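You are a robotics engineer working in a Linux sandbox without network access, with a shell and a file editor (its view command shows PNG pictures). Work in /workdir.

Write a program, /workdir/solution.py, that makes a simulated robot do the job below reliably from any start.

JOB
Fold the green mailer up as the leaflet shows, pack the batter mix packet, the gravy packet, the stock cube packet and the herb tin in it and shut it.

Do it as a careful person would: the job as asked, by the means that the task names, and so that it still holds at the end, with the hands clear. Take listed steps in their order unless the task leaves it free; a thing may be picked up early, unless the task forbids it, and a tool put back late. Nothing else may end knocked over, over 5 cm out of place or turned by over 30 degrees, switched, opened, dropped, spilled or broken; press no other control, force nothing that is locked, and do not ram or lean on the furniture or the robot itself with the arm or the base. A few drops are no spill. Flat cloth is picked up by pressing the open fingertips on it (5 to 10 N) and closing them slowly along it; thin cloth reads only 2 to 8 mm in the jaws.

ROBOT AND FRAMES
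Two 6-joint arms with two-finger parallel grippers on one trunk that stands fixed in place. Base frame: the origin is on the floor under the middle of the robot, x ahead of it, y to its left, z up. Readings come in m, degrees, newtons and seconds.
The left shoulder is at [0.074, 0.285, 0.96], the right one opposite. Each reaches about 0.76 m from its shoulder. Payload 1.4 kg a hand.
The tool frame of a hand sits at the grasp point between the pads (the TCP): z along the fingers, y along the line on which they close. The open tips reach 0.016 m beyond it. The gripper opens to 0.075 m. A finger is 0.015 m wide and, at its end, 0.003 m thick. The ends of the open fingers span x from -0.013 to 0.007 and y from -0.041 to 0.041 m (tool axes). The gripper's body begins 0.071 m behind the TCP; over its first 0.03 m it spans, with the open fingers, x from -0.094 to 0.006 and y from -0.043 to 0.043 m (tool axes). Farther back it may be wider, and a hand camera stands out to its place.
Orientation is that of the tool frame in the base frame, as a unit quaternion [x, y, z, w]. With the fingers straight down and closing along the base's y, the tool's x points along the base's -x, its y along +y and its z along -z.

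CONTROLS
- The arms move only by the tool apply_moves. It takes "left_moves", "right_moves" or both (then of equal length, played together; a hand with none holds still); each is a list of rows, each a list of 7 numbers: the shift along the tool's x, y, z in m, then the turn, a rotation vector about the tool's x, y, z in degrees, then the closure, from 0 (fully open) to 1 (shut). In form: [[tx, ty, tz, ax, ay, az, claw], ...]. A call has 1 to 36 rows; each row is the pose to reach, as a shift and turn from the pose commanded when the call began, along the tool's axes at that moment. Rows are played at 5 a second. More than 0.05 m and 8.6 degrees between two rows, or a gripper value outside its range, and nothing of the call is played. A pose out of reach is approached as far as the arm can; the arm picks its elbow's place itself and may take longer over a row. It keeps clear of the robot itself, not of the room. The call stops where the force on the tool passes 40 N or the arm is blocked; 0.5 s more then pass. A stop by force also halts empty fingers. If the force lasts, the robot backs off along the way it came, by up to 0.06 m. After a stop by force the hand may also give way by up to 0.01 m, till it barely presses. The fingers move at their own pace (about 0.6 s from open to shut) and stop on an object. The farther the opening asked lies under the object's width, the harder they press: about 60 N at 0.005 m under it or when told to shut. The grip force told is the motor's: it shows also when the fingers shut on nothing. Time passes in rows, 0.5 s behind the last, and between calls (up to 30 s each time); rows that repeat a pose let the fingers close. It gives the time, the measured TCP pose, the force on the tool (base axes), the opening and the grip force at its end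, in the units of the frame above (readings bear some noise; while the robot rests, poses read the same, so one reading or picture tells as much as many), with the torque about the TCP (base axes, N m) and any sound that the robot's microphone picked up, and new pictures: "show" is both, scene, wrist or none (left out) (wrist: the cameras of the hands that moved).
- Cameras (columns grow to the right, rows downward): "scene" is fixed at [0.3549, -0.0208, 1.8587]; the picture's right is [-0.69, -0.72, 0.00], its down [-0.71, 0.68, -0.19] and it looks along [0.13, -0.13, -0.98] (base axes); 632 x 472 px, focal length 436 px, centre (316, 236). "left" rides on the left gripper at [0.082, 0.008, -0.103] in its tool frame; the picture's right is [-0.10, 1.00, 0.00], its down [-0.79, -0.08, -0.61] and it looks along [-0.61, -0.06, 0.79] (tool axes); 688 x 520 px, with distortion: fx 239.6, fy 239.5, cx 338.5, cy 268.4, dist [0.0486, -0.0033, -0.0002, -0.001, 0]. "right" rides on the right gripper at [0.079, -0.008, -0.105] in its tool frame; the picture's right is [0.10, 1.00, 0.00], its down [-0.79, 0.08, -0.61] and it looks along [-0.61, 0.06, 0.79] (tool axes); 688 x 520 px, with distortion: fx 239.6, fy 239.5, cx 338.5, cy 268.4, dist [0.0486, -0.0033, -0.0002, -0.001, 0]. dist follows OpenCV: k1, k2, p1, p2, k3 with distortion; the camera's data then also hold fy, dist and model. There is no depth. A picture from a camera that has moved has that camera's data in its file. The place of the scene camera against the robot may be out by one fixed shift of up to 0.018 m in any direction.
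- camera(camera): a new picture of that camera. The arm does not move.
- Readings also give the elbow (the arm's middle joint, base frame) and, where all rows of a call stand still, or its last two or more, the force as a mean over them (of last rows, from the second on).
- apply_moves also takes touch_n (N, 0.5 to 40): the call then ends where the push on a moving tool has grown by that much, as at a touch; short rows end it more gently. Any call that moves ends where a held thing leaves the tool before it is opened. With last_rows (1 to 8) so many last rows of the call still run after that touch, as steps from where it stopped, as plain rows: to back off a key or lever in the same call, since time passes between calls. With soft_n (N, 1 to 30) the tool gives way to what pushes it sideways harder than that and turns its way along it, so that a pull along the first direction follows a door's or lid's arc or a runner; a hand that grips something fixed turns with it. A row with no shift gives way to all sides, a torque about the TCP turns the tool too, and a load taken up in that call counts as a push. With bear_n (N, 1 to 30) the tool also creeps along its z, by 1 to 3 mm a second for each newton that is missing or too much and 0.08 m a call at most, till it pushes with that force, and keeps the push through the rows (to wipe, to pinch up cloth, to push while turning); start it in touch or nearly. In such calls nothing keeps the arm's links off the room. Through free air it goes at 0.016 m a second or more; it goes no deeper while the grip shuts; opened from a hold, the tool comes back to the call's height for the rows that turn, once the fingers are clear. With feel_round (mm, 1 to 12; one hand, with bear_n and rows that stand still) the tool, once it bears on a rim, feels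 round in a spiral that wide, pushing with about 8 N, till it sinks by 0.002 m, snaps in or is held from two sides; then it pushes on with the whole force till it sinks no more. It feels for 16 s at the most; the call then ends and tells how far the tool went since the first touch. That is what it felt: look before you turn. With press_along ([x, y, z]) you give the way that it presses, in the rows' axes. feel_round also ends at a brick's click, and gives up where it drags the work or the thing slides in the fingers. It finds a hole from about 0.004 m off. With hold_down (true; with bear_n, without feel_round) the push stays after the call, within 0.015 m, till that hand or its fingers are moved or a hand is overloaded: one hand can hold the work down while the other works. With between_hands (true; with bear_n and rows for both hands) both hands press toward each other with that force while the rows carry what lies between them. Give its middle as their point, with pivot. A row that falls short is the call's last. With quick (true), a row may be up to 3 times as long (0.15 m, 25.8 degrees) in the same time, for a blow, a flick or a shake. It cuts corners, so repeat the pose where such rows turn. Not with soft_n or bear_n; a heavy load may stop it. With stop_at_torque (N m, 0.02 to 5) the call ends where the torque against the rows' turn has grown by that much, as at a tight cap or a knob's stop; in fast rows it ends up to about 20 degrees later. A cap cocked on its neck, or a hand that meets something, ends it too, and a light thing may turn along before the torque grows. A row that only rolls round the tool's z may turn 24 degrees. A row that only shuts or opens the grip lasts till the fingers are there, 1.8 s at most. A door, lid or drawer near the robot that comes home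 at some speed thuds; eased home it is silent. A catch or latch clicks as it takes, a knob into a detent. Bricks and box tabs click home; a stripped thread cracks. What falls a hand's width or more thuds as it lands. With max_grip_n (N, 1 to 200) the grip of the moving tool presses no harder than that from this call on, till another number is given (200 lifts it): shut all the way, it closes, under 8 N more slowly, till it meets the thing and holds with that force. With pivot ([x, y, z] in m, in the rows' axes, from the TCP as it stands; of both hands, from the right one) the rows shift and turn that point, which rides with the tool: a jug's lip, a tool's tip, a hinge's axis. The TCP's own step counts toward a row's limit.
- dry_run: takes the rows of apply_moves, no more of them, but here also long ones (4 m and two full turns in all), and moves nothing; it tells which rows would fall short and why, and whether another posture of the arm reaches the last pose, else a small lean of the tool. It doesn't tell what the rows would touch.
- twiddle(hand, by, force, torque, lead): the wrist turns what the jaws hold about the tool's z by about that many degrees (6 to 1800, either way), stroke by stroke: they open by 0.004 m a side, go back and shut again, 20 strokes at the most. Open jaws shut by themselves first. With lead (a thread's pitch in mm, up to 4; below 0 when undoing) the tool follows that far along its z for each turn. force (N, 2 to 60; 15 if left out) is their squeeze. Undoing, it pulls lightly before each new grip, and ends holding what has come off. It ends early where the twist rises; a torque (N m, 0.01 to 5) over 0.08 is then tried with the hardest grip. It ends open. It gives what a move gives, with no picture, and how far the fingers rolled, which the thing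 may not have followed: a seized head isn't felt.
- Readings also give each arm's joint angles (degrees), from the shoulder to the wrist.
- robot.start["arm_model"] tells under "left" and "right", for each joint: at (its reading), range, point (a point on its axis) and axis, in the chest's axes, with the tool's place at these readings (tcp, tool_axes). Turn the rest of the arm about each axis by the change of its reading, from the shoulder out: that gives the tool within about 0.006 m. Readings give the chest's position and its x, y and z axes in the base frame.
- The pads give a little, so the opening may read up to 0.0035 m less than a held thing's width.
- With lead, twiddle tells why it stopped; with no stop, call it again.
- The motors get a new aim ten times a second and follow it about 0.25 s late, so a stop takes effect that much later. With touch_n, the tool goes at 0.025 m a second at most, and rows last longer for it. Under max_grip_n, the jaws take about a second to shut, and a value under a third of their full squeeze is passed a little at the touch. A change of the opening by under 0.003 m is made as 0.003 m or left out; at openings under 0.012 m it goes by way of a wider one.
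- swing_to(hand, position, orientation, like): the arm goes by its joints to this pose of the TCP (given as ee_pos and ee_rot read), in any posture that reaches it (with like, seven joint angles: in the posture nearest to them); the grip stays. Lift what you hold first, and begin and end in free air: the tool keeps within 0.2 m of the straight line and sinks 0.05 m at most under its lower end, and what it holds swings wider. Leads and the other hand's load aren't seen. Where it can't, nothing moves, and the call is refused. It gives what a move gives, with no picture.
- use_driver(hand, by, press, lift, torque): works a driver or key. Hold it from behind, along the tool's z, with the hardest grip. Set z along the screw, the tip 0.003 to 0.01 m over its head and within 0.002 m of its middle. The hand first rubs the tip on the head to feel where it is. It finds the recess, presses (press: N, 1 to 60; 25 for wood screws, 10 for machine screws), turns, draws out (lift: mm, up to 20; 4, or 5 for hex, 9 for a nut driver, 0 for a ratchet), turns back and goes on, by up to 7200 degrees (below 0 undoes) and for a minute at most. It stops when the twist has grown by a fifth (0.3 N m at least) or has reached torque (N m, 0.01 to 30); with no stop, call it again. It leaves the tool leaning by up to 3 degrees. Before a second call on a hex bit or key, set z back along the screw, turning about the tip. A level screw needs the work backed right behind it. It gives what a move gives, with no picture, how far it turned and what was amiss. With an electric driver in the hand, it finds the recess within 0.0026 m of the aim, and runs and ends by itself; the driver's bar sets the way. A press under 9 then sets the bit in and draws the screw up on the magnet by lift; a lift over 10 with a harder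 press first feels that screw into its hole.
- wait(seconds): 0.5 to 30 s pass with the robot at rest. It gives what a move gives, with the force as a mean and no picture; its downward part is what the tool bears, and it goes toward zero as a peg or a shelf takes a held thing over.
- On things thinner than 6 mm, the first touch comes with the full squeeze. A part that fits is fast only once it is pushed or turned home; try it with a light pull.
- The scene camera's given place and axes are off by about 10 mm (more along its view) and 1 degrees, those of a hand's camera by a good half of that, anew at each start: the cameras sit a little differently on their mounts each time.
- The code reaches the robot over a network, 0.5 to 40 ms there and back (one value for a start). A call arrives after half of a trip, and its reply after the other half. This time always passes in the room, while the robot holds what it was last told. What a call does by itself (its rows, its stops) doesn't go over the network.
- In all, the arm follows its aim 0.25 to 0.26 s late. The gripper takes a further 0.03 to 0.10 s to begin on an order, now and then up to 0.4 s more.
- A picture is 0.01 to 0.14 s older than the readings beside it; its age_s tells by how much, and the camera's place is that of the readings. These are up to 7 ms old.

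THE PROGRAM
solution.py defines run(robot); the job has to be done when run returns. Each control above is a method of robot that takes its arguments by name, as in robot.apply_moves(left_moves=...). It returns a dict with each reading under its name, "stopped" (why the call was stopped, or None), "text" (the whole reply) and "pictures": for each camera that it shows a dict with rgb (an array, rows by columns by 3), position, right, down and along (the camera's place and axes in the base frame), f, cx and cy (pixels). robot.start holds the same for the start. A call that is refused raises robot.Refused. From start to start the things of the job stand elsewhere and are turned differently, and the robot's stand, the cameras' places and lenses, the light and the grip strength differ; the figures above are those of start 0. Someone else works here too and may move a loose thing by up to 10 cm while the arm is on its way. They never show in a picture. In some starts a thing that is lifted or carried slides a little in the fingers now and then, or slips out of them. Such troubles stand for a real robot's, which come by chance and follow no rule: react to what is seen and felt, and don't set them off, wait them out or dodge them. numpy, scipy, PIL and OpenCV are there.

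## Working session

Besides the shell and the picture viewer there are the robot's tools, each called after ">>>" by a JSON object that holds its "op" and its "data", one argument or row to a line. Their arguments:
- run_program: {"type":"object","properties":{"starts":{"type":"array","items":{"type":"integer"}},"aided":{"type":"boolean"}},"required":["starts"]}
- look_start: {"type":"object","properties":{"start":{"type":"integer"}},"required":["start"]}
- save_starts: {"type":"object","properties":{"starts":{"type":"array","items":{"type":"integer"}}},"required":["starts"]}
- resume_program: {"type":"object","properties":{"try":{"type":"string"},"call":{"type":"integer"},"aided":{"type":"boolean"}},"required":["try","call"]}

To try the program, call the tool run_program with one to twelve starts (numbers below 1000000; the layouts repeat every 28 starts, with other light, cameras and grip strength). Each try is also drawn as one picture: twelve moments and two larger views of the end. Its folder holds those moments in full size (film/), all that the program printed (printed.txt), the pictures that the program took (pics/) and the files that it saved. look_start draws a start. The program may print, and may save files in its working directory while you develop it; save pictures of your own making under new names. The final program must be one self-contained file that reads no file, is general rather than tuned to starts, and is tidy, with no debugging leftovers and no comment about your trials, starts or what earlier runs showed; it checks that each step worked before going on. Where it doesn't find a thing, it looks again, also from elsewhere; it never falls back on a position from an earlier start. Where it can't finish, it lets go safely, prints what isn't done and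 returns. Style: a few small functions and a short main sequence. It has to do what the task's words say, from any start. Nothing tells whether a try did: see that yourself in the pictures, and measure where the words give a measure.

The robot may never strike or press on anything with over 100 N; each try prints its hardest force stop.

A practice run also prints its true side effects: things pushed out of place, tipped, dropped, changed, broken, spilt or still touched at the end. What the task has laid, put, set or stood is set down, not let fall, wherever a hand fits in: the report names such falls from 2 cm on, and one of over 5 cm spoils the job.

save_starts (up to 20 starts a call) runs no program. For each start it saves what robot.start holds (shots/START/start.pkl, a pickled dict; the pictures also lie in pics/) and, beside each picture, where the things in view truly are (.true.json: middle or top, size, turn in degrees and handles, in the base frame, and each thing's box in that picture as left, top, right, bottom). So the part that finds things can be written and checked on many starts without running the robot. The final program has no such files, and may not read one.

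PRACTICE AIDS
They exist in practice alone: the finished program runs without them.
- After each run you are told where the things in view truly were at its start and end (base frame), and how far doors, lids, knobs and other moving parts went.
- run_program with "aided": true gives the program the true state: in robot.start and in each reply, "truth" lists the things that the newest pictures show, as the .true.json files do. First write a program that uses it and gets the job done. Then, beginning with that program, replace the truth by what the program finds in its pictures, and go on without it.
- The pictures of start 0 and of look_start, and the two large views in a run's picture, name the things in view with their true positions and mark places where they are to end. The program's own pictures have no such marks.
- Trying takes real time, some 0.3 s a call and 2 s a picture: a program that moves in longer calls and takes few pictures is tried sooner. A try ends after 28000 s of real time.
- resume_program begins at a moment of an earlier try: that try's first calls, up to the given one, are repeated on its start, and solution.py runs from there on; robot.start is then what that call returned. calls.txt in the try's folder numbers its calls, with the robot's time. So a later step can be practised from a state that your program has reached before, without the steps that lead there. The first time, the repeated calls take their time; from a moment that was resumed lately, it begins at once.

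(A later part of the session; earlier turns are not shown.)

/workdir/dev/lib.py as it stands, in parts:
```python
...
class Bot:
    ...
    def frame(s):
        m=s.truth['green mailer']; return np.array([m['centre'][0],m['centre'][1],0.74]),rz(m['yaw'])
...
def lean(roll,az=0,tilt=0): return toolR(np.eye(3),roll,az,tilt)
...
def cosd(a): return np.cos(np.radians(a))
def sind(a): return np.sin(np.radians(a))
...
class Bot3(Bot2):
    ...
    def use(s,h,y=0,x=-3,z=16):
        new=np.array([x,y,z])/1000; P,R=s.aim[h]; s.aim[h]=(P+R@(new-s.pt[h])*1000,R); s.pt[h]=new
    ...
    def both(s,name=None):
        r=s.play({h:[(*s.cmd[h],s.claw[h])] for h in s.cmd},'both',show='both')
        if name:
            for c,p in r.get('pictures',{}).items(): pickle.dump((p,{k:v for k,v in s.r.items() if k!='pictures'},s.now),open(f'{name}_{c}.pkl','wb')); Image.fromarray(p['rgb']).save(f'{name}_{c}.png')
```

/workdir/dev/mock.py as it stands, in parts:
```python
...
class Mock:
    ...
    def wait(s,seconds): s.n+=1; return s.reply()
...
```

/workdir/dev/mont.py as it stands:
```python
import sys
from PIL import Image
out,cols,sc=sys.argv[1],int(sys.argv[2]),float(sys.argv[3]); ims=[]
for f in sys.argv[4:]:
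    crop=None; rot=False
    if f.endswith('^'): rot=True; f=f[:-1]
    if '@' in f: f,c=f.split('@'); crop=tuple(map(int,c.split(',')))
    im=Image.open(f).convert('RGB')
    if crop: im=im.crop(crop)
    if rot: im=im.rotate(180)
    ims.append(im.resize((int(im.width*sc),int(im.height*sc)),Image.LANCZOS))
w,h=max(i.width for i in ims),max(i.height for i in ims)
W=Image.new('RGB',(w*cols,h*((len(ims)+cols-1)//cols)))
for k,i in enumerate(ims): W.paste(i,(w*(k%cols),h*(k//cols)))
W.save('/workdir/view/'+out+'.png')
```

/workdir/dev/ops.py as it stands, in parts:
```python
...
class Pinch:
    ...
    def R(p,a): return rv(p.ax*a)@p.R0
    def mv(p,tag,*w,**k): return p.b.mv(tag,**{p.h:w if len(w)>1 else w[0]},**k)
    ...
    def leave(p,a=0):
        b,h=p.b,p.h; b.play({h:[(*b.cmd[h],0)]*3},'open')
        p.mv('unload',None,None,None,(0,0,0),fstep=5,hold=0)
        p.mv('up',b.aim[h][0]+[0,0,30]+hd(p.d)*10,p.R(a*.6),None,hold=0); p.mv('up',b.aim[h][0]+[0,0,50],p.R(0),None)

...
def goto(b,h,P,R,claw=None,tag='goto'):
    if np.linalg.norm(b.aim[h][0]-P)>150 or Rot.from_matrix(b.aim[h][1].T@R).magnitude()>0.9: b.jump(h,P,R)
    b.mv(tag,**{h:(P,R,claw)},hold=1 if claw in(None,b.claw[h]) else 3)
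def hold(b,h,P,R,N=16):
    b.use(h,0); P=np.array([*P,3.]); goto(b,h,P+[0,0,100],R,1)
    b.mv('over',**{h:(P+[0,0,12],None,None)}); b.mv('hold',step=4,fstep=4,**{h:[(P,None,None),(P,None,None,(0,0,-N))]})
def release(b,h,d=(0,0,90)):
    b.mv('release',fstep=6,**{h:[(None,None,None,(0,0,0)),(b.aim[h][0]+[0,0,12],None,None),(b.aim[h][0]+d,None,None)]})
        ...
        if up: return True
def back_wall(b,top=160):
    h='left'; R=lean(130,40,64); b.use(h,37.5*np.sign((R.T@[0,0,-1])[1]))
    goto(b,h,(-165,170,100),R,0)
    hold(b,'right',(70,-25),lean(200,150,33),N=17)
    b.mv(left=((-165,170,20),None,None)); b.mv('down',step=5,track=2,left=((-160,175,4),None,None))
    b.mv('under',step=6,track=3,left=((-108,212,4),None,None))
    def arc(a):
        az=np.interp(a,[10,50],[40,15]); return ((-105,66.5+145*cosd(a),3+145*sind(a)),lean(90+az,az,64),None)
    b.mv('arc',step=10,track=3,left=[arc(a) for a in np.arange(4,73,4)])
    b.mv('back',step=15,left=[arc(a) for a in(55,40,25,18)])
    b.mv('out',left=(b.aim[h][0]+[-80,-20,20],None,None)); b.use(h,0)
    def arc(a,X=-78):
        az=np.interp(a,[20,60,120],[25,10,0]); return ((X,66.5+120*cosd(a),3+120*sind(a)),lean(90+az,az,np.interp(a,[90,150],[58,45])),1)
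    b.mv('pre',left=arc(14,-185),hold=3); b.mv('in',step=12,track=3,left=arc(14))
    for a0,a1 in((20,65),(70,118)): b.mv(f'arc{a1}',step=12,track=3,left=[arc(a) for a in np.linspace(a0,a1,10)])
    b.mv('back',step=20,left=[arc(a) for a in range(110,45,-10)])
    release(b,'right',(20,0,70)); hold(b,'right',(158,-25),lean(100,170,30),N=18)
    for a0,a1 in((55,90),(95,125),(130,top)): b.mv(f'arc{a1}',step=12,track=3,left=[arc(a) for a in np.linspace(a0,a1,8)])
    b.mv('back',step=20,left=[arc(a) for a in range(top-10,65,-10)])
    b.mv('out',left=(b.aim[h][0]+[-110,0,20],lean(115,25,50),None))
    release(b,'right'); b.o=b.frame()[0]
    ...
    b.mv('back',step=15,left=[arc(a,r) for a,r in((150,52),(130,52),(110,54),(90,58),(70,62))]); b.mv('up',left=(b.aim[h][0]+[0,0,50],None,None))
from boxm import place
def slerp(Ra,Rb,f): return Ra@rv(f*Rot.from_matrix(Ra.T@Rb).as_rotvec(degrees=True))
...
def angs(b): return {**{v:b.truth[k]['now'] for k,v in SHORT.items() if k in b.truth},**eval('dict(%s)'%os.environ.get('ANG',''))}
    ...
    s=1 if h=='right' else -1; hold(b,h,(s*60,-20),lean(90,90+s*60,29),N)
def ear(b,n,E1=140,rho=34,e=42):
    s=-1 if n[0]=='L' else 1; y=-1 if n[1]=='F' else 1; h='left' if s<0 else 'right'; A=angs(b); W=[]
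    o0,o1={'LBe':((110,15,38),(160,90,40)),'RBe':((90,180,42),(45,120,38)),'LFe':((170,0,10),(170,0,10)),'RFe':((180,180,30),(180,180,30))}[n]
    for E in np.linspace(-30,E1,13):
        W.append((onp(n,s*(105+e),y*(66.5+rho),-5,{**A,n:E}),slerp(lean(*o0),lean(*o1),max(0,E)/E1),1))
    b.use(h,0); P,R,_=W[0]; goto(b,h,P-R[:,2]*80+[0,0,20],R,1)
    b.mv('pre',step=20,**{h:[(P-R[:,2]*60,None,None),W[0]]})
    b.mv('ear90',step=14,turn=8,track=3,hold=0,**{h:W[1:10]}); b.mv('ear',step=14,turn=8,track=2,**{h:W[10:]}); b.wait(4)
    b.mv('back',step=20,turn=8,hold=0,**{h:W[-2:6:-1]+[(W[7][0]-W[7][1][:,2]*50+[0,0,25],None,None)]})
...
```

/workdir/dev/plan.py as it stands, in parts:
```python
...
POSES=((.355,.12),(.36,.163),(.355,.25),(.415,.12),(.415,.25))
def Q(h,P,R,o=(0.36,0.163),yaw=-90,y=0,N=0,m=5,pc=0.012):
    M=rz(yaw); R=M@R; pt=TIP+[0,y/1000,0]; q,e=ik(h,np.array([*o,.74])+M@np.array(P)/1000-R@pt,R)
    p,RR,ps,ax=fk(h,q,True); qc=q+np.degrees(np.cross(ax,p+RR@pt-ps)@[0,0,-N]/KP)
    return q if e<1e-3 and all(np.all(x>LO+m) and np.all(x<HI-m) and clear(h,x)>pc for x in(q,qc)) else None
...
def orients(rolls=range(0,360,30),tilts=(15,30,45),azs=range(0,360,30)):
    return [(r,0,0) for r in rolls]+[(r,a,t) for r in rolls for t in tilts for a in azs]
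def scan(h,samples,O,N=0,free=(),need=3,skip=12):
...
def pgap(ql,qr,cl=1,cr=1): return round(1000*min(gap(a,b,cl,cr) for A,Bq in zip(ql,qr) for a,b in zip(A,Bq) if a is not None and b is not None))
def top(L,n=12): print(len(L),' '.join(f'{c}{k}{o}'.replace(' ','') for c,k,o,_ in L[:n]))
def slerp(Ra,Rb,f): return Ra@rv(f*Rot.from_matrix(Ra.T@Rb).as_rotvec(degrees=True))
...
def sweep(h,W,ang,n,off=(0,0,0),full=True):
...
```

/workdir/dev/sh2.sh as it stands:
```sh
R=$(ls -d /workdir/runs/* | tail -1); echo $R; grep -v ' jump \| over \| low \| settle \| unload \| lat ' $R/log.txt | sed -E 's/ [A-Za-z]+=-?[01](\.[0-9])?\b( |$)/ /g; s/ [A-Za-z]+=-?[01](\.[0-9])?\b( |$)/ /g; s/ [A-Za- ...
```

>>> {"op": "resume_program", "data": {
  "try": "040_start21",
  "call": 118,
  "aided": true
}}

```text
start 21: the program ran to its end; ended at 348 s after 92 calls; force stops 0; side effects: kit box is still touched; kit box right roll is still touched; kit box right inner is still touched; picture: runs/043_start21/film.png
truly, at the start (base frame, m): green mailer middle [0.414, 0.092, 0.741], turned -101.0 degrees; batter mix packet middle [0.533, -0.244, 0.755], turned -33.0 degrees; green mailer inside top [0.418, 0.091, 0.743], turned -101.0 degrees; gravy packet middle [0.489, -0.304, 0.754], turned -38.0 degrees; stock cube packet middle [0.445, -0.363, 0.753], turned -34.0 degrees; herb tin middle [0.401, -0.423, 0.754], turned -39.0 degrees; green mailer right front ear middle [0.291, -0.021, 0.741], turned to -0.0 degrees (shut 90.0, open 0.0); green mailer front wall middle [0.317, 0.112, 0.741], turned to 0.0 degrees (shut 90.0, open 0.0); green mailer right outer wall middle [0.386, -0.046, 0.741], turned to 0.0 degrees (shut 90.0, open 0.0); green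 mailer right wall top middle [0.378, -0.081, 0.741], turned to 0.0 degrees (shut 90.0, open 0.0); green mailer right inner wall middle [0.371, -0.116, 0.741], turned to 0.0 degrees (shut 90.0, open 0.0); green mailer right back ear middle [0.483, -0.06, 0.741], turned to 0.0 degrees (shut 90.0, open 0.0); small steel tray middle [0.469, -0.331, 0.746], turned -36.0 degrees; green mailer left front ear middle [0.345, 0.243, 0.741], turned to -0.0 degrees (shut 90.0, open 0.0); green mailer back wall middle [0.511, 0.072, 0.741], turned to -0.0 degrees (shut 90.0, open 0.0); green mailer left outer wall middle [0.442, 0.23, 0.741], turned to 0.0 degrees (shut 90.0, open 0.0)
truly, at the end (base frame, m): green mailer middle [0.364, 0.162, 0.741], turned -91.0 degrees; batter mix packet middle [0.533, -0.244, 0.755], turned -33.0 degrees; green mailer inside top [0.368, 0.161, 0.743], turned -91.0 degrees; gravy packet middle [0.489, -0.304, 0.754], turned -38.0 degrees; stock cube packet middle [0.445, -0.363, 0.753], turned -34.0 degrees; herb tin middle [0.401, -0.423, 0.754], turned -39.0 degrees; green mailer right wall top middle [0.362, 0.075, 0.807], turned to 9.3 degrees (shut 90.0, open 0.0); green mailer right inner wall middle [0.363, 0.108, 0.807], turned to 68.1 degrees (shut 90.0, open 0.0); green mailer right front ear middle [0.298, 0.079, 0.78], turned to 133.4 degrees (shut 90.0, open 0.0); green mailer right outer wall middle [0.362, 0.063, 0.773], turned to 107.8 degrees (shut 90.0, open 0.0); green mailer left outer wall middle [0.368, 0.303, 0.741], turned to 0.0 degrees (shut 90.0, open 0.0); green mailer front wall middle [0.281, 0.164, 0.769], turned to 58.0 degrees (shut 90.0, open 0.0); green mailer left front ear middle [0.284, 0.298, 0.768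], turned to 0.0 degrees (shut 90.0, open 0.0); green mailer right back ear middle [0.425, 0.076, 0.779], turned to 133.2 degrees (shut 90.0, open 0.0); green mailer left wall top middle [0.369, 0.338, 0.742], turned to 1.1 degrees (shut 90.0, open 0.0); green mailer left back ear middle [0.449, 0.294, 0.769], turned to 0.1 degrees (shut 90.0, open 0.0)
truly, parts that move: green mailer right front ear turns from 90 (shut) to 0 (open) degrees: -0 at the start, -0 to 133.4 on the way, 133.4 at the end; green mailer front wall turns from 90 (shut) to 0 (open) degrees: 0 at the start, 0 to 108.8 on the way, 58 at the end; green mailer right outer wall turns from 90 (shut) to 0 (open) degrees: 0 at the start, 0 to 107.8 on the way, 107.8 at the end; green mailer right wall top turns from 90 (shut) to 0 (open) degrees: 0 at the start, -0.6 to 10.3 on the way, 9.3 at the end; green mailer right inner wall turns from 90 (shut) to 0 (open) degrees: 0 at the start, 0 to 68.1 on the way, 68.1 at the end; green mailer right back ear turns from 90 (shut) to 0 (open) degrees: 0 at the start, -0.6 to 139.9 on the way, 133.2 at the end; green mailer left front ear turns from 90 (shut) to 0 (open) degrees: -0 at the start, -0 to -0 on the way, 0 at the end; green mailer back wall turns from 90 (shut) to 0 (open) degrees: -0 at the start, -0 to 99 on the way, 52 at the end
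```

```bash
cd /workdir; dev/sh2.sh 80 | sed 's/| r(55[^|]*//'; R=$(ls -d runs/* | tail -1); python3 dev/mont.py a 3 0.8 $R/s{1,2,3}_scene.png $R/s{1,2,3}_right.png^
```

```text
/workdir/runs/043_start21
#119 wait | l(-37 -44.5 3.5) e(3 16 2) F(0 -2 19) g3 | M(0 0 2 y0 t0) F=108.8 LI=62.5  
#120 open | l(-38 -74.2 15.5) e(2 -13 13) F(0 -4 30) g73 | M(-0 1 2 y0 t0) F=61.7 LI=62.5  
#122 up | l(-40 -69.9 33.3) e(0 1 1) F(1 1 -1) g75 | M(-0 1 2 y0 t0) F=61.7 LI=62.5  
#123 up | l(-39 -68.2 82.1) e(1 3 0) F(0 1 0) g75 | M(-0 1 2 y0 t0) F=61.7 LI=62.5  
#124  | l(-60 -20.6 158.3) e(0 -1 -2) F(0 -2 0) g75 | M(0 0 2 y0 t0) F=61.7 LW=22.4 LI=62.5  
#125 both | l(-61 -21.8 158.2) e(-1 -2 -2) F(0 -2 0) g75 | M(0 0 2 y0 t0) F=61.7 LW=22.4 LI=62.5  
#127 goto | l(-170 167.4 100.7) e(-5 -3 1) F(0 -1 1) g75 | M(0 0 2 y0 t0) F=61.7 LW=22.4 LI=62.5  
#129 goto | r(72 -30.0 113.8) e(-3 0 11) F(0 1 0) g0 | M(0 0 2 y0 t0) F=61.7 LW=22.4 LI=62.5 RI=21.8  
#131 hold | r(79 -36.3 1.4) e(4 -6 -2) F(3 -3 25) g0 | M(-2 1 1 y0 t0) F=61.6 LW=22.4 LI=62.5 RI=21.8  
#132  | l(-171 170.3 15.8) e(-6 0 -4) F(0 0 1) g75 | M(-2 1 1 y0 t0) F=61.6 LW=22.4 LI=62.5 RI=21.8  
#135 down | l(-161 177.5 4.7) e(-1 2 1) F(0 -2 1) g75 | M(-2 1 1 y0 t0) F=61.6 LW=22.4 RI=21.8  
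#138 under | l(-110 211.5 2.9) e(-2 0 -1) F(0 -2 1) g75 | M(-2 1 1 y0 t0) F=61.6 LW=25 RI=21.8  
#143 arc | l(-105 112.1 146.7) e(0 1 6) F(-4 3 -1) g75 | M(-2 2 5 y0 t2) F=61.3 B=66.3 Lid=8.2 LW=42 RI=21.8  
#144 wait | l(-105 112.1 146.7) e(0 1 6) F(-5 3 -2) g75 | r(79 -36.2 1.7) e(4 -6 -1) F(3 -2 23) g0 | M(-2 2 5 y0 t2) F=61.3 B=66.5 Lid=7.9 LW=42 RI=21.8  
#145 back | l(-108 198.3 68.9) e(-3 0 5) F(-1 0 0) g75 | M(-2 2 1 y0 t0) F=61.3 LW=25.3 RI=21.8  
#146 out | l(-188 176.7 80.4) e(-3 -1 -4) F(2 -2 0) g51 | M(-2 2 1 y0 t0) F=61.3 B=30.7 LW=23.6 LI=62.4 RI=21.8  
#147 pre | l(-184 177.6 38.8) e(1 -4 1) F(1 -3 1) g27 | M(-2 2 1 y0 t0) F=61.3 B=30.7 LW=23.6 LI=62.4 RI=21.8  
#150 in | l(-83 183.2 35.3) e(-5 2 -3) F(-4 2 -1) g0 | M(-0 7 1 y-3 t0) F=61.3 B=29.3 LW=48.7 RI=21.8  
#153 arc65 | l(-80 122.3 115.3) e(-2 5 4) F(-2 4 -2) g0 | M(1 9 3 y-4 t1) F=61.1 B=74.5 Lid=4.3 LW=28.3 RI=21.8  
#156 arc118 | l(-72 25.2 126.6) e(6 15 18) F(-1 6 4) g0 | M(-2 6 1 y-1 t0) F=61.1 Lid=-2.4 Tuck=-5.3 LW=25.2  
#157 wait | l(-72 25.0 126.4) e(6 15 17) F(-2 6 4) g0 | r(78 -34.5 1.5) e(3 -4 -2) F(1 -1 23) g0 | M(-2 6 1 y-1 t0) F=61.1 Lid=-2.6 Tuck=-5.3 LW=25.2  
#158 back | l(-81 126.2 104.4) e(-3 0 -3) F(1 -2 0) g0 | M(-2 6 1 y-1 t0) F=61.1 B=73.8 Lid=2 LW=25.4 RI=21.8  
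#159 out | l(-189 123.6 122.7) e(-1 -3 -4) F(0 -1 -2) g0 | M(-2 6 1 y-1 t0) F=61.1 B=59.7 LW=25.3 LI=62.2 RI=21.8  
#160 release | r(112 -37.2 84.1) e(-3 3 1) F(-1 1 -1) g0 | M(-2 6 1 y-1 t0) F=61.1 LW=25.3 LI=62.2 RI=21.8  
#161 both | l(-187 117.5 122.6) e(1 -9 -4) F(-1 1 -1) g0 | r(115 -44.0 83.9) e(0 -4 1) F(-1 0 -1) g0 | M(0 0 1 y-1 t0) F=61.1 LW=25.3 LI=62.2 RI=21.8  
#162  | l(-190 -18.8 151.4) e(0 1 1) F(-2 1 0) g0 | M(0 0 1 y-1 t0) F=61.1 LI=62.2 RI=21.8  
#163  | r(204 -41.6 145.9) e(4 -2 -4) F(1 0 -1) g0 | M(0 0 1 y-1 t0) LW=25.3 LI=62.2 RI=21.8  
#164 goto | l(-58 -19.3 104.7) e(2 1 2) F(1 1 1) g0 | M(0 0 1 y-1 t0) F=61.1 B=59.6 LW=25.3 LI=62.2 RI=21.8  
#166 hold | l(-60 -21.0 7.2) e(0 -1 4) F(-3 -3 27) g0 | M(0 0 1 y-1 t0) F=61.1 B=59.6 LI=62.2 RI=21.8  
#167 goto | r(179 -104.5 111.4) e(0 1 3) F(0 0 1) g0 | M(0 0 1 y-1 t0) F=61.1 B=59.6 LI=62.2 RI=21.8  
#168 pre | r(148 -110.3 14.7) e(9 -5 -4) F(2 -1 2) g0 | M(0 0 1 y-1 t0) F=61.1 B=59.6 RI=21.8  
#171 ear90 | r(107 -45.7 50.6) e(3 0 -1) F(2 -1 0) g0 | M(0 0 1 y-1 t0) F=72.8 RFe=90.5 RI=21.8  
#173 ear | r(77 -53.4 47.3) e(1 3 1) F(3 0 1) g0 | M(0 0 1 y-1 t0) F=56.8 B=59.6 RFe=125.7 LI=62.2  
#174 wait | l(-60 -20.9 7.2) e(0 -1 4) F(-4 -3 25) g0 | r(76 -52.8 47.7) e(0 3 2) F(2 -1 0) g0 | M(0 0 1 y-1 t0) F=56.8 B=59.6 RFe=126 LI=62.2  
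#175 back | r(152 -48.4 113.3) e(2 2 -4) F(-1 -1 -1) g0 | M(0 0 1 y-1 t0) F=56.8 B=59.6 RFe=72.3 RI=21.8  
#177 goto | r(197 107.4 97.6) e(4 2 0) F(2 -2 0) g0 | M(0 0 1 y-1 t0) F=56.8 B=59.6 LI=62.2 RI=21.8  
#178 pre | r(141 99.5 14.1) e(2 -6 -4) F(1 -1 1) g0 | M(0 0 1 y-1 t0) F=56.8 RI=21.8  
#181 ear90 | r(102 45.1 54.8) e(-3 -2 3) F(0 2 -1) g0 | M(0 0 1 y-1 t0) F=56.8 RFe=72.3 RBe=100.9 RI=21.8  
#183 ear | r(75 62.2 48.5) e(-1 5 2) F(2 -1 1) g0 | M(0 0 1 y-1 t0) F=56.8 B=52.1 RFe=72.3 RBe=139.9  
#184 wait | l(-60 -20.8 7.2) e(0 -1 4) F(-3 -3 25) g0 | r(75 62.2 48.4) e(-1 5 2) F(2 -2 1) g0 | M(0 0 1 y-1 t0) F=56.8 B=52 RFe=72.3 RBe=139.9  
#185 back | r(147 41.2 114.5) e(-5 5 1) F(-1 2 -1) g0 | M(0 0 1 y-1 t0) F=56.8 RBe=80.5 LI=62.2 RI=21.8  
#186  | r(221 -20.7 145.7) e(1 -1 -4) F(1 -1 -2) g0 | M(0 0 1 y-1 t0) F=56.8 B=52 RFe=72.3 LI=62.2 RI=21.8  
#187 both | l(-60 -20.7 7.2) e(0 -1 4) F(-4 -2 26) g0 | r(222 -21.9 145.5) e(2 -2 -4) F(0 0 -1) g0 | M(0 0 1 y-1 t0) F=56.8 B=52 RFe=72.3 LI=62.2 RI=21.8  
#188 goto | r(255 -30.7 105.2) e(2 -1 -3) F(-1 1 0) g0 | M(0 0 1 y-1 t0) F=56.8 B=52 RFe=72.3 LI=62.1 RI=21.8  
#189 pre | r(254 -32.4 17.3) e(1 -2 -3) F(-1 0 1) g0 | M(0 0 1 y-1 t0) F=56.8 B=52 LI=62.1 RI=21.8  
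#197 roll4 | r(196 -32.6 73.8) e(5 -3 -5) F(2 0 -2) g0 | M(0 0 1 y-1 t0) F=56.8 RFe=72.3 RO=18.2 RT=8.4 LI=62.1 RI=41.4  
#200 roll7 | r(140 -28.6 104.6) e(-2 0 2) F(3 -2 1) g27 | M(0 0 1 y-1 t0) F=56.8 RFe=72.3 RBe=80.5 RO=56.6 RT=10 LI=62.1 RI=45.8  
#203 roll10 | r(87 -26.9 92.5) e(-6 1 5) F(2 -1 2) g55 | M(0 0 1 y-1 t0) F=57.2 RFe=97.1 RBe=99.7 RO=92.5 RT=9.6 LI=62.1 RI=46.5  
#205 roll13 | r(72 -25.2 71.9) e(-16 2 18) F(1 -2 8) g63 | M(0 0 1 y-1 t0) F=60 RFe=117.4 RBe=116.8 RO=102.9 RT=8.8 RI=55  
#206 roll15 | r(66 -27.0 69.1) e(-23 2 31) F(4 -3 16) g54 | M(0 0 1 y-1 t0) F=57.5 RFe=128.1 RBe=121.9 RO=105.4 RT=8.3 RI=58.2  
#207 roll17 | r(67 -26.4 68.9) e(-30 3 42) F(4 -4 22) g50 | M(0 0 1 y-1 t0) F=55.9 RFe=127.7 RBe=124.2 RO=106 RT=8.7 RI=60.9  
#208 roll19 | r(69 -27.7 68.0) e(-39 2 47) F(1 -4 24) g48 | M(0 0 1 y-1 t0) F=54.9 RFe=126.7 RBe=125.6 RO=106.1 RT=8.7 RI=63.4  
#209 squeeze | r(77 -26.1 66.4) e(-30 4 46) F(1 -5 26) g26 | M(0 0 1 y-1 t0) F=57.9 RFe=133 RBe=132.8 RO=107.7 RT=9.3 RI=67.8  
#210 both | l(-60 -20.2 7.1) e(0 0 4) F(-3 -3 25) g0 | r(77 -26.1 66.4) e(-30 4 46) F(0 -3 25) g25 | M(0 0 1 y-1 t0) F=58 RFe=133.4 RBe=133.2 RO=107.8 RT=9.3 RI=68.1  
```

View /workdir/view/a.png

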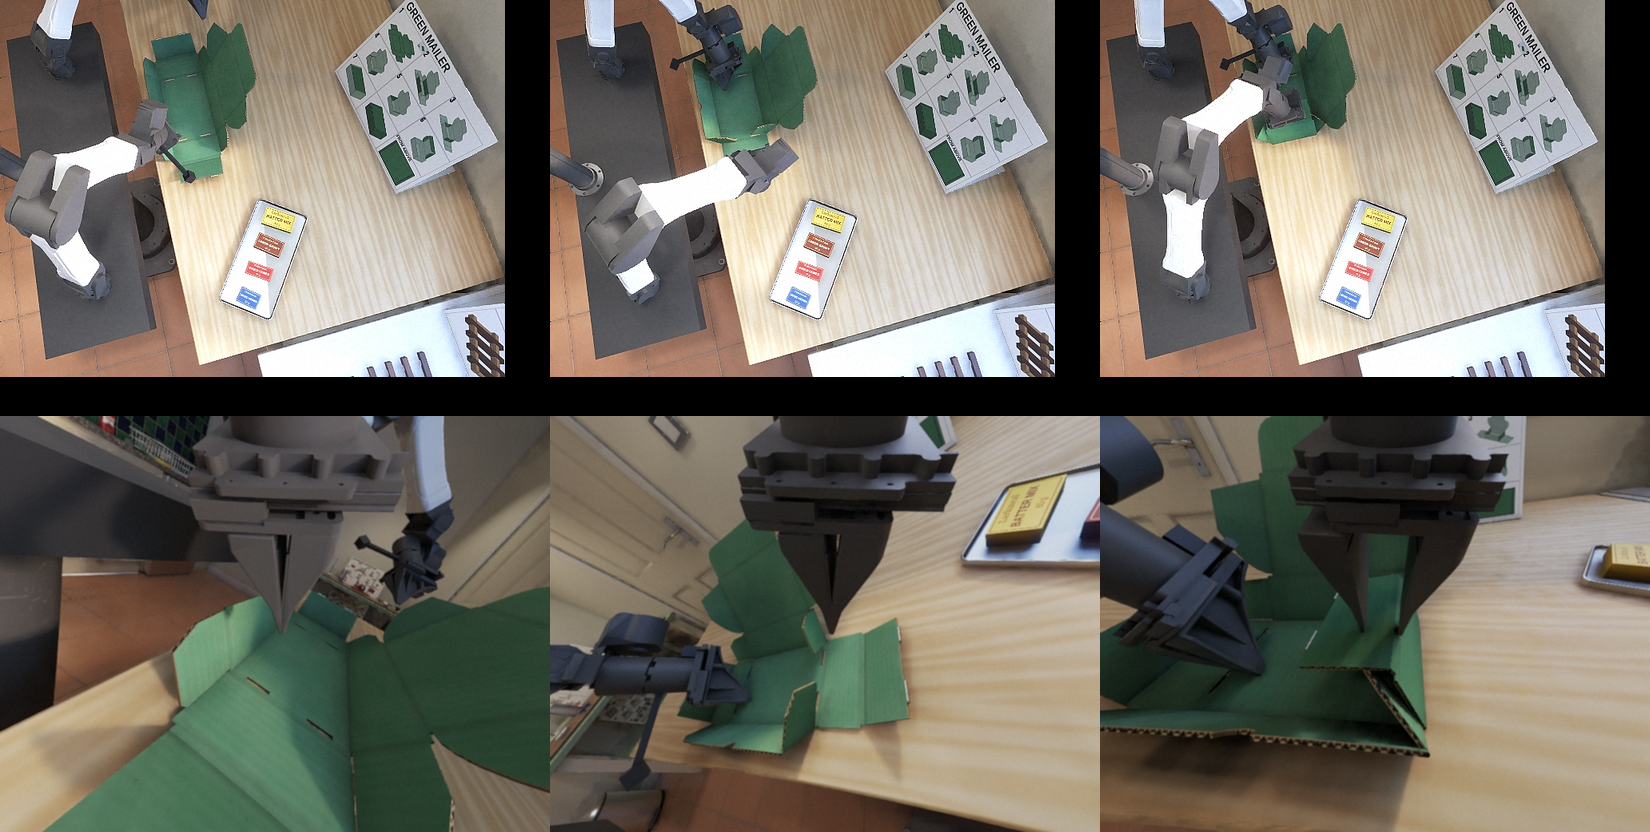

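```bash
cd /workdir; cat > /tmp/s1.py <<'E'
import sys; sys.path.insert(0,'/workdir/dev')
from plan import *
A0=dict(F=45,B=90,LI=65,RI=28,LW=25)
def fp(X,o0,o1,r=50):
    W=[]
    for a in np.linspace(45,160,9):
        W.append((np.array([X,-66.5-r*cosd(a-7),1.5+r*sind(a-7)]),slerp(lean(*o0),lean(*o1),(a-45)/115)))
    P=np.array([X,-124,28.]); return [(P+[0,0,60],W[0][1]),(P,W[0][1])]+W[1:]
paths={}
for X,o0,o1 in((-70,(0,0,15),(0,0,20)),(-70,(0,0,15),(10,20,25)),(-70,(0,330,20),(10,20,25)),(-70,(180,330,15),(180,20,25)),(-70,(20,330,20),(20,20,25)),(-70,(160,0,15),(160,20,25))):
    W=fp(X,o0,o1); print(o0,o1,*sweep('left',W,A0,'F'))
    paths[o0,o1]=[[Q('left',*w,o=p,m=-5,pc=-1) for w in W[1::2]] for p in POSES]
for X,Y in((75,30),(85,20)):
    S=[((X,Y,3),dict(A0,F=f,B=B)) for f in(45,100,130,165) for B in(80,93)]; out=[]
    for c,k,o,qs in scan('right',S,orients(rolls=range(0,360,20),tilts=(25,35,45),azs=range(100,200,20)),N=14,free=('base',),need=5,skip=14):
        H=[[q[0]]*5 for q in qs]; out.append((c,k,o,[pgap(p,H) for p in paths.values()]))
    for o in out[:8]: print(X,Y,o)
print('holder on O')
S=[((163,-30,3),dict(A0,B=B)) for B in range(60,166,15)]
top(scan('right',S,orients(rolls=range(0,360,20),tilts=(30,38,45),azs=range(140,210,20)),N=16,free=('RO','RT'),need=5,skip=14),20)
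E
python3 /tmp/s1.py | sed 's/np.float64//g'
```

```text
(0, 0, 15) (0, 0, 20) [45, 45, 45, 47, 70, 87, 108, 133, 158] 3 (20, 'LFe', 43) [(0, 1), (0, 2), (0, 3), (1, 1), (1, 2), (2, 1), (2, 2), (2, 3)]
(0, 0, 15) (10, 20, 25) [45, 45, 45, 47, 69, 87, 108, 133, 158] 3 (19, 'LI/b', 98) [(0, 1), (0, 2), (0, 3), (1, 1), (1, 2), (2, 1), (2, 2), (2, 3)]
(0, 330, 20) (10, 20, 25) [45, 45, 45, 53, 73, 88, 108, 133, 158] 3 (17, 'LFe', 43) []
(180, 330, 15) (180, 20, 25) [45, 45, 45, 52, 73, 88, 109, 134, 158] 3 (3, 'LFe', 43) []
(20, 330, 20) (20, 20, 25) [45, 45, 45, 60, 78, 91, 109, 132, 158] 3 (16, 'LFe', 37) []
(160, 0, 15) (160, 20, 25) [45, 45, 45, 60, 78, 93, 110, 135, 158] 3 (3, 'LFe', 37) []
75 30 (12, 'RW/b', (180, 140, 25), [29, 31, 31, 49, 27, 73])
75 30 (10, 'F', (200, 140, 25), [16, 30, 30, 40, 35, 73])
75 30 (8, 'F', (180, 140, 35), [27, 37, 37, 58, 32, 78])
75 30 (6, 'RW/b', (180, 160, 35), [46, 48, 45, 71, 42, 86])
75 30 (5, 'RW/b', (200, 160, 35), [31, 47, 47, 81, 50, 91])
85 20 (10, 'F', (180, 140, 25), [28, 35, 35, 49, 30, 77])
85 20 (10, 'RW/b', (180, 160, 25), [39, 42, 39, 67, 37, 79])
85 20 (10, 'RW/b', (200, 160, 25), [27, 43, 43, 70, 44, 86])
85 20 (8, 'F', (200, 160, 35), [43, 57, 56, 82, 51, 97])
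holder on O
32 13RI(80,160,30) 11RI(80,180,30) 11RI(80,140,38) 11RI(80,160,38) 11RW/b(100,200,30) 10RI(60,140,38) 10RW/b(100,180,30) 10RI(100,180,38) 9RI(60,160,30) 9RW/b(80,140,30) 9RI(80,200,30) 9RI(80,140,45) 9RI(80,160,45) 9RI(100,160,38) 8RI(40,140,30) 8RI(60,140,45) 8RI(80,180,38) 8RW/b(100,140,38) 8RI(100,140,45) 7RI(60,180,30)
```

```bash
cd /workdir; python3 - <<'E'
s=open('dev/ops.py').read()
a=s.index('def back_wall'); c=s.index('from boxm import place')
s=s[:a]+'''def back_wall(b,top=158):
    h='left'; R=lean(130,40,64); b.use(h,37.5*np.sign((R.T@[0,0,-1])[1]))
    goto(b,h,(-165,170,100),R,0)
    hold(b,'right',(72,-25),lean(200,155,33),N=17)
    b.mv(left=((-165,170,20),None,None)); b.mv('down',step=5,track=2,left=((-160,175,4),None,None))
    b.mv('under',step=8,track=3,left=((-108,212,4),None,None))
    def arc(a):
        az=np.interp(a,[10,50],[40,15]); return ((-105,66.5+145*cosd(a),3+145*sind(a)),lean(90+az,az,64),None)
    b.mv('arc',step=16,track=3,left=[arc(a) for a in np.arange(6,67,6)]); b.wait(3)
    b.mv('back',step=25,left=[arc(a) for a in(50,35,20)])
    b.mv('out',left=(b.aim[h][0]+[-80,-20,0],None,1)); b.use(h,0)
    def arc(a,X=-78):
        az=np.interp(a,[20,60,120],[25,10,0]); return ((X,66.5+120*cosd(a),3+120*sind(a)),lean(90+az,az,np.interp(a,[90,150],[58,45])),1)
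    b.mv('pre',left=arc(7,-175)); b.mv('in',step=18,track=3,left=arc(7))
    b.mv('arc',step=18,track=3,left=[arc(a) for a in np.arange(15,104,8)]); b.wait(3)
    b.mv('back',step=25,left=[arc(a) for a in range(95,40,-10)])
    release(b,'right',(20,0,70)); b.o=b.frame()[0]; hold(b,'right',(163,-30),lean(80,160,35),N=17)
    for a0,a1 in((52,100),(108,top-4)): b.mv(f'arc{a1}',step=18,track=3,left=[arc(a) for a in np.linspace(a0,a1,7)])
    b.wait(4); b.mv('back',step=25,left=[arc(a) for a in range(top-15,68,-10)])
    b.mv('out',left=(b.aim[h][0]+[-110,0,20],lean(115,25,50),None))
    release(b,'right'); b.o=b.frame()[0]
def front_wall(b,top=160,X=-70,r=50):
    h='left'; b.use(h,0); F0=angs(b)['F']
    def arc(a): return ((X,-66.5-r*cosd(a-7),1.5+r*sind(a-7)),slerp(lean(0,330,20),lean(10,20,22),(a-45)/115),1)
    P=np.array([X,-76-66*cosd(F0),45*sind(F0)]); R=arc(45)[1]
    b.mv(left=((-200,-40,160),lean(60,0,20),1)); b.mv(left=(P+[-10,0,70],R,1))
    hold(b,'right',(80,25),lean(185,150,27))
    b.mv('down',left=(P,None,None))
    for a0,a1 in((F0+10,100),(112,top)): b.mv(f'arc{a1}',step=10,track=3,left=[arc(a) for a in np.linspace(a0,a1,5)])
    b.wait(4); b.mv('back',step=15,left=[arc(a) for a in(140,120,100,85)]+[(arc(85)[0]+np.array([0,-5,50]),None,None)])
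    release(b,'right',(30,-20,110)); b.o=b.frame()[0]
'''+s[c:]
s=s.replace("def ear(b,n,E1=140,rho=34,e=42)","def ear(b,n,E1=145,rho=22,e=44)")
open('dev/ops.py','w').write(s)
E
cat > solution.py <<'E'
import sys,time; sys.path.insert(0,'/workdir/dev')
from ops import *
@guard
def run(robot):
    b=Bot3(robot,'/workdir/runs/040_start21/st/104.pkl'); h='left'
    p=Pinch(b,h,(-40,-61),-90,0,12); p.N,p.grip=16,11
    b.wait(4); p.leave(44); b.o=b.frame()[0]
    b.use(h,0); b.mv(left=((-60,-20,160),None,0)); b.both()
    back_wall(b); b.both('s1')
    front_wall(b)
    b.mv(left=((-130,-40,150),lean(90,30,29),1),right=((200,-40,150),lean(160,170,35),1)); b.both('s2')
E
ANG=F=42,B=70,RI=22 python3 dev/mock.py 21 /workdir/runs/040_start21/st/r104.pkl; grep -n -A1 '!\|EXC' /tmp/mock/log.txt | cut -c1-100| head -30
```

```text
short 3 left 0.0697 [ 17.  52.  89.  88.  62. -74.]
short 4 left 0.0494 [ 18.  46.  92.  88.  63. -72.]
short 6 left 0.0561 [ 17.  26.  75.  88.  76. -68.]
short 7 left 0.0561 [ 17.  26.  75.  88.  76. -68.]
mock done 74 calls 91 s
```

>>> {"op": "resume_program", "data": {
  "try": "040_start21",
  "call": 104,
  "aided": true
}}

```text
start 21: the program ran to its end; ended at 305 s after 74 calls; force stops 0; side effects: none; picture: runs/044_start21/film.png
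truly, at the start (base frame, m): green mailer middle [0.414, 0.092, 0.741], turned -101.0 degrees; batter mix packet middle [0.533, -0.244, 0.755], turned -33.0 degrees; green mailer inside top [0.418, 0.091, 0.743], turned -101.0 degrees; gravy packet middle [0.489, -0.304, 0.754], turned -38.0 degrees; stock cube packet middle [0.445, -0.363, 0.753], turned -34.0 degrees; herb tin middle [0.401, -0.423, 0.754], turned -39.0 degrees; green mailer right front ear middle [0.291, -0.021, 0.741], turned to -0.0 degrees (shut 90.0, open 0.0); green mailer front wall middle [0.317, 0.112, 0.741], turned to 0.0 degrees (shut 90.0, open 0.0); green mailer right outer wall middle [0.386, -0.046, 0.741], turned to 0.0 degrees (shut 90.0, open 0.0); green mailer right wall top middle [0.378, -0.081, 0.741], turned to 0.0 degrees (shut 90.0, open 0.0); green mailer right inner wall middle [0.371, -0.116, 0.741], turned to 0.0 degrees (shut 90.0, open 0.0); green mailer right back ear middle [0.483, -0.06, 0.741], turned to 0.0 degrees (shut 90.0, open 0.0); small steel tray middle [0.469, -0.331, 0.746], turned -36.0 degrees; green mailer left front ear middle [0.345, 0.243, 0.741], turned to -0.0 degrees (shut 90.0, open 0.0); green mailer back wall middle [0.511, 0.072, 0.741], turned to -0.0 degrees (shut 90.0, open 0.0); green mailer left outer wall middle [0.442, 0.23, 0.741], turned to 0.0 degrees (shut 90.0, open 0.0)
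truly, at the end (base frame, m): green mailer middle [0.35, 0.149, 0.741], turned -92.0 degrees; batter mix packet middle [0.533, -0.244, 0.755], turned -33.0 degrees; green mailer inside top [0.354, 0.149, 0.743], turned -92.0 degrees; gravy packet middle [0.489, -0.304, 0.754], turned -38.0 degrees; stock cube packet middle [0.445, -0.363, 0.753], turned -34.0 degrees; herb tin middle [0.401, -0.423, 0.754], turned -39.0 degrees; green mailer left front ear middle [0.274, 0.284, 0.772], turned to -29.8 degrees (shut 90.0, open 0.0); green mailer left lid wing middle [0.432, 0.265, 0.872], turned to 24.7 degrees (shut 90.0, open 0.0); green mailer right inner wall middle [0.342, -0.06, 0.753], turned to 21.8 degrees (shut 90.0, open 0.0); green mailer left inner wall middle [0.358, 0.344, 0.77], turned to 62.2 degrees (shut 90.0, open 0.0); green mailer right lid wing middle [0.433, 0.025, 0.871], turned to 0.3 degrees (shut 90.0, open 0.0); green mailer right front ear middle [0.263, 0.022, 0.772], turned to -29.8 degrees (shut 90.0, open 0.0); green mailer right wall top middle [0.343, -0.027, 0.742], turned to -0.0 degrees (shut 90.0, open 0.0); green mailer left outer wall middle [0.356, 0.29, 0.741], turned to -0.0 degrees (shut 90.0, open 0.0); green mailer left wall top middle [0.358, 0.326, 0.742], turned to 0.5 degrees (shut 90.0, open 0.0); green mailer right outer wall middle [0.345, 0.009, 0.742], turned to 0.0 degrees (shut 90.0, open 0.0)
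truly, parts that move: green mailer right front ear turns from 90 (shut) to 0 (open) degrees: -0 at the start, -60.5 to 0.2 on the way, -29.8 at the end; green mailer front wall turns from 90 (shut) to 0 (open) degrees: 0 at the start, 0 to 155.8 on the way, 88.9 at the end; green mailer right outer wall turns from 90 (shut) to 0 (open) degrees: 0 at the start, 0 to 2.1 on the way, 0 at the end; green mailer right wall top turns from 90 (shut) to 0 (open) degrees: 0 at the start, -0.6 to 1.8 on the way, -0 at the end; green mailer right inner wall turns from 90 (shut) to 0 (open) degrees: 0 at the start, 0 to 21.8 on the way, 21.8 at the end; green mailer right back ear turns from 90 (shut) to 0 (open) degrees: 0 at the start, -10.8 to 0.3 on the way, -0.3 at the end; green mailer left front ear turns from 90 (shut) to 0 (open) degrees: -0 at the start, -60.5 to -0 on the way, -29.8 at the end; green mailer back wall turns from 90 (shut) to 0 (open) degrees: -0 at the start, -0 to 116.8 on the way, 77.6 at the end
```

```bash
cd /workdir; dev/sh2.sh 80 | sed 's/| r(55[^|]*//; s/LI=6[0-9.]* //; s/RI=21.8//'; R=$(ls -d runs/* | tail -1); python3 dev/mont.py a 3 0.8 $R/s2_{scene,left,right}.png
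```

```text
/workdir/runs/044_start21
#105 wait | l(-38 -60.4 9.4) e(2 1 7) F(0 -4 23) g56 | M(-1 1 2 y0 t0) F=69.5  
#106 open | l(-38 -65.1 14.5) e(2 -4 13) F(-1 -3 24) g73 | M(-1 1 2 y0 t0) F=37.6  
#108 up | l(-42 -74.9 34.5) e(-2 -4 3) F(0 2 0) g75 | M(-2 -1 2 y0 t0) F=37.6  
#109 up | l(-40 -69.1 82.4) e(0 2 0) F(0 2 0) g75 | M(-2 -1 2 y0 t0) F=37.6  
#110  | l(-60 -20.5 157.2) e(0 -1 -3) F(0 -2 -1) g75 | M(0 0 2 y0 t0) F=37.6 LW=22.4  
#111 both | l(-61 -22.0 157.0) e(-1 -2 -3) F(-1 -2 0) g75 | M(0 0 2 y0 t0) F=37.6 LW=22.4  
#113 goto | l(-170 166.3 99.8) e(-5 -4 0) F(0 -1 0) g75 | M(0 0 2 y0 t0) LW=22.4  
#115 goto | r(68 -25.9 115.2) e(-4 -1 12) F(0 0 1) g0 | M(0 0 2 y0 t0) F=37.6 LW=22.4   
#117 hold | r(73 -35.1 2.1) e(1 -10 -1) F(3 -4 25) g0 | M(-1 1 1 y0 t0) F=37.6 LW=22.4   
#118  | l(-170 168.3 14.2) e(-5 -2 -6) F(1 -1 1) g75 | M(-1 1 1 y0 t0) F=37.6 LW=22.4   
#121 down | l(-161 175.6 3.8) e(-1 1 0) F(0 -2 1) g75 | M(-1 1 1 y0 t0) F=37.6 LW=22.4   
#124 under | l(-110 211.3 3.1) e(-2 -1 -1) F(0 -2 1) g75 | M(-1 1 1 y0 t0) F=37.6 LW=25.4   
#128 arc | l(-105 126.8 148.1) e(0 1 13) F(-4 4 -2) g75 | M(-1 2 3 y0 t1) F=37.6 B=63.1 Lid=8.5 LW=37.4   
#129 wait | l(-105 126.6 148.2) e(0 1 13) F(-4 4 -2) g75 | r(73 -34.7 2.2) e(1 -10 -1) F(2 -4 25) g0 | M(-1 3 2 y0 t0) F=37.6 B=64.1 Lid=8.5 LW=36.2   
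#130 back | l(-105 203.3 56.3) e(0 1 4) F(-1 0 0) g75 | M(-1 3 1 y0 t0) F=37.6 LW=23.7   
#131 out | l(-188 183.5 48.5) e(-3 1 -4) F(0 -1 -1) g24 | M(-1 3 1 y0 t0) F=37.6 B=28.5 LW=23.6   
#132 pre | l(-172 184.5 14.9) e(3 -1 -3) F(1 -1 0) g0 | M(-1 3 1 y0 t0) F=37.6 B=28.5 LW=23.6   
#135 in | l(-82 187.1 15.5) e(-4 2 -2) F(-4 1 -1) g0 | M(-0 4 1 y-1 t0) F=37.6 B=25.4 LW=45.4   
#140 arc | l(-74 40.6 129.4) e(4 1 9) F(0 4 0) g0 | M(1 8 1 y-3 t0) F=37.6 B=108.3 Lid=4.9 LW=24.7  
#141 wait | l(-74 40.4 129.4) e(4 1 9) F(-1 4 0) g0 | r(74 -33.6 2.1) e(2 -9 -1) F(2 -3 23) g0 | M(1 8 1 y-3 t0) F=37.6 B=108.3 Lid=4.8 LW=24.7  
#142 back | l(-79 147.5 84.1) e(-1 -4 -4) F(0 -1 0) g0 | M(1 8 1 y-3 t0) F=37.6 B=67.6 Lid=2.2 LW=25.4   
#143 release | r(88 -23.4 75.6) e(-4 2 3) F(-2 0 -1) g0 | M(4 3 1 y-1 t0) F=37.5 B=64.5 LW=25.4   
#145 goto | r(162 -25.2 97.7) e(-1 5 -5) F(-1 2 0) g0 | M(0 -1 1 y-1 t0) B=64.2 LW=25.4   
   SHORT! ["right: row 7 (row 7: the arm would meet the robot's body; short by 0.01 m and 2.0 degrees)"]
#147 hold | r(165 -35.1 1.1) e(0 0 0) F(2 1 18) g0 | M(0 -1 2 y-1 t0) B=64.1 LW=25.5   
#150 arc100 | l(-78 46.8 122.3) e(0 1 1) F(-1 3 0) g0 | M(-4 -14 2 y4 t0) B=94.1 LW=24.7   
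#153 arc154 | l(-74 -41.7 65.9) e(4 0 10) F(-1 1 7) g0 | M(-5 -16 2 y4 t0) Lid=18.4 LW=24.7 LBe=-5.6 RBe=-6   
#154 wait | l(-74 -42.9 64.2) e(4 -2 9) F(0 1 4) g0 | r(163 -36.4 0.7) e(-2 -1 0) F(0 0 14) g0 | M(-5 -16 2 y4 t0) Lid=17.8 LW=24.7 LBe=-10.8 RBe=-10.8   
#155 back | l(-76 100.0 108.7) e(2 -2 -9) F(1 -2 0) g0 | M(-5 -16 2 y4 t0) B=79.9 Lid=6.9 LW=24.7   
#156 out | l(-187 105.5 127.9) e(1 4 -10) F(-1 1 -1) g0 | M(-5 -16 2 y4 t0) F=37.5 LW=24.7   
#157 release | r(194 -59.3 44.8) e(30 -24 -46) F(1 1 -1) g0 | M(9 -21 1 y3 t0) LW=24.7   
#158 both | l(-196 126.4 127.7) e(-8 25 -10) F(-2 1 0) g0 | r(186 -39.2 44.3) e(22 -4 -47) F(1 0 -1) g0 | M(0 0 1 y3 t0) LW=24.7   
#159  | l(-197 -38.0 155.8) e(3 2 -4) F(0 1 0) g0 | M(0 0 1 y3 t0) LW=24.7   
#160  | l(-78 -127.4 96.4) e(2 1 -1) F(-1 1 0) g0 | M(0 0 1 y3 t0) F=37.4   
#162 goto | r(79 22.4 107.9) e(-1 -3 5) F(2 -1 0) g0 | M(0 0 1 y3 t0) F=37.4 B=78.4 Lid=6.5   
#164 hold | r(82 17.0 1.9) e(2 -8 -1) F(0 -2 22) g0 | M(0 0 1 y3 t0) F=37.4 B=78.4 Lid=6.5   
   PLATFORM! left [ -77. -128.   74.] 0.006
   PLATFORM! left [ -73. -128.   51.] -0.001
   PLATFORM cmd! left [ -73. -128.   51.]
   PLATFORM! left [ -70. -128.   27.] -0.002
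   PLATFORM cmd! left [ -70. -128.   27.]
   PLATFORM! left [ -70. -128.   27.] -0.002
   PLATFORM cmd! left [ -70. -128.   27.]
#165 down | l(-68 -135.4 25.0) e(2 -7 -2) F(-1 0 2) g0 | M(0 0 1 y3 t0) F=37.3 B=78.4   
   PLATFORM! left [ -70. -120.   30.] 0.006
#169 arc100 | l(-75 -82.7 51.3) e(-5 -19 0) F(-2 -7 7) g0 | M(-2 10 1 y-1 t0) F=71 B=77.8   
#173 arc160 | l(-70 -13.8 32.1) e(0 8 8) F(-3 -6 20) g0 | M(-2 12 1 y-2 t0) F=147.3 B=77.6 LFe=-27.2 RFe=-27.2   
#174 wait | l(-70 -10.5 26.4) e(0 11 2) F(-3 -3 10) g0 | r(82 19.9 2.2) e(2 -5 -1) F(1 -3 23) g0 | M(-2 12 1 y-2 t0) F=155.8 B=77.6 LFe=-60.5 RFe=-60.5   
#175 back | l(-67 -80.8 97.3) e(3 1 -3) F(-2 0 -1) g0 | M(-2 12 1 y-2 t0) F=88.9 B=77.6 Lid=6.5 LFe=-29.8 RFe=-29.8   
#176 release | r(108 6.2 116.4) e(-2 1 3) F(-1 1 0) g0 | M(-2 12 1 y-2 t0) F=88.9 Lid=6.5 LFe=-29.8 RFe=-29.8   
#177  | l(-127 -39.9 143.4) e(3 0 -7) F(0 0 -1) g0 | r(200 -39.1 149.6) e(0 1 0) F(-1 1 0) g0 | M(0 0 1 y-2 t0) LW=24.7 LFe=-29.8 RFe=-29.8   
#178 both | l(-127 -39.8 143.5) e(3 0 -7) F(0 0 -1) g0 | r(200 -39.2 149.7) e(0 1 0) F(-2 1 0) g0 | M(0 0 1 y-2 t0) LW=24.7 LFe=-29.8 RFe=-29.8   
```

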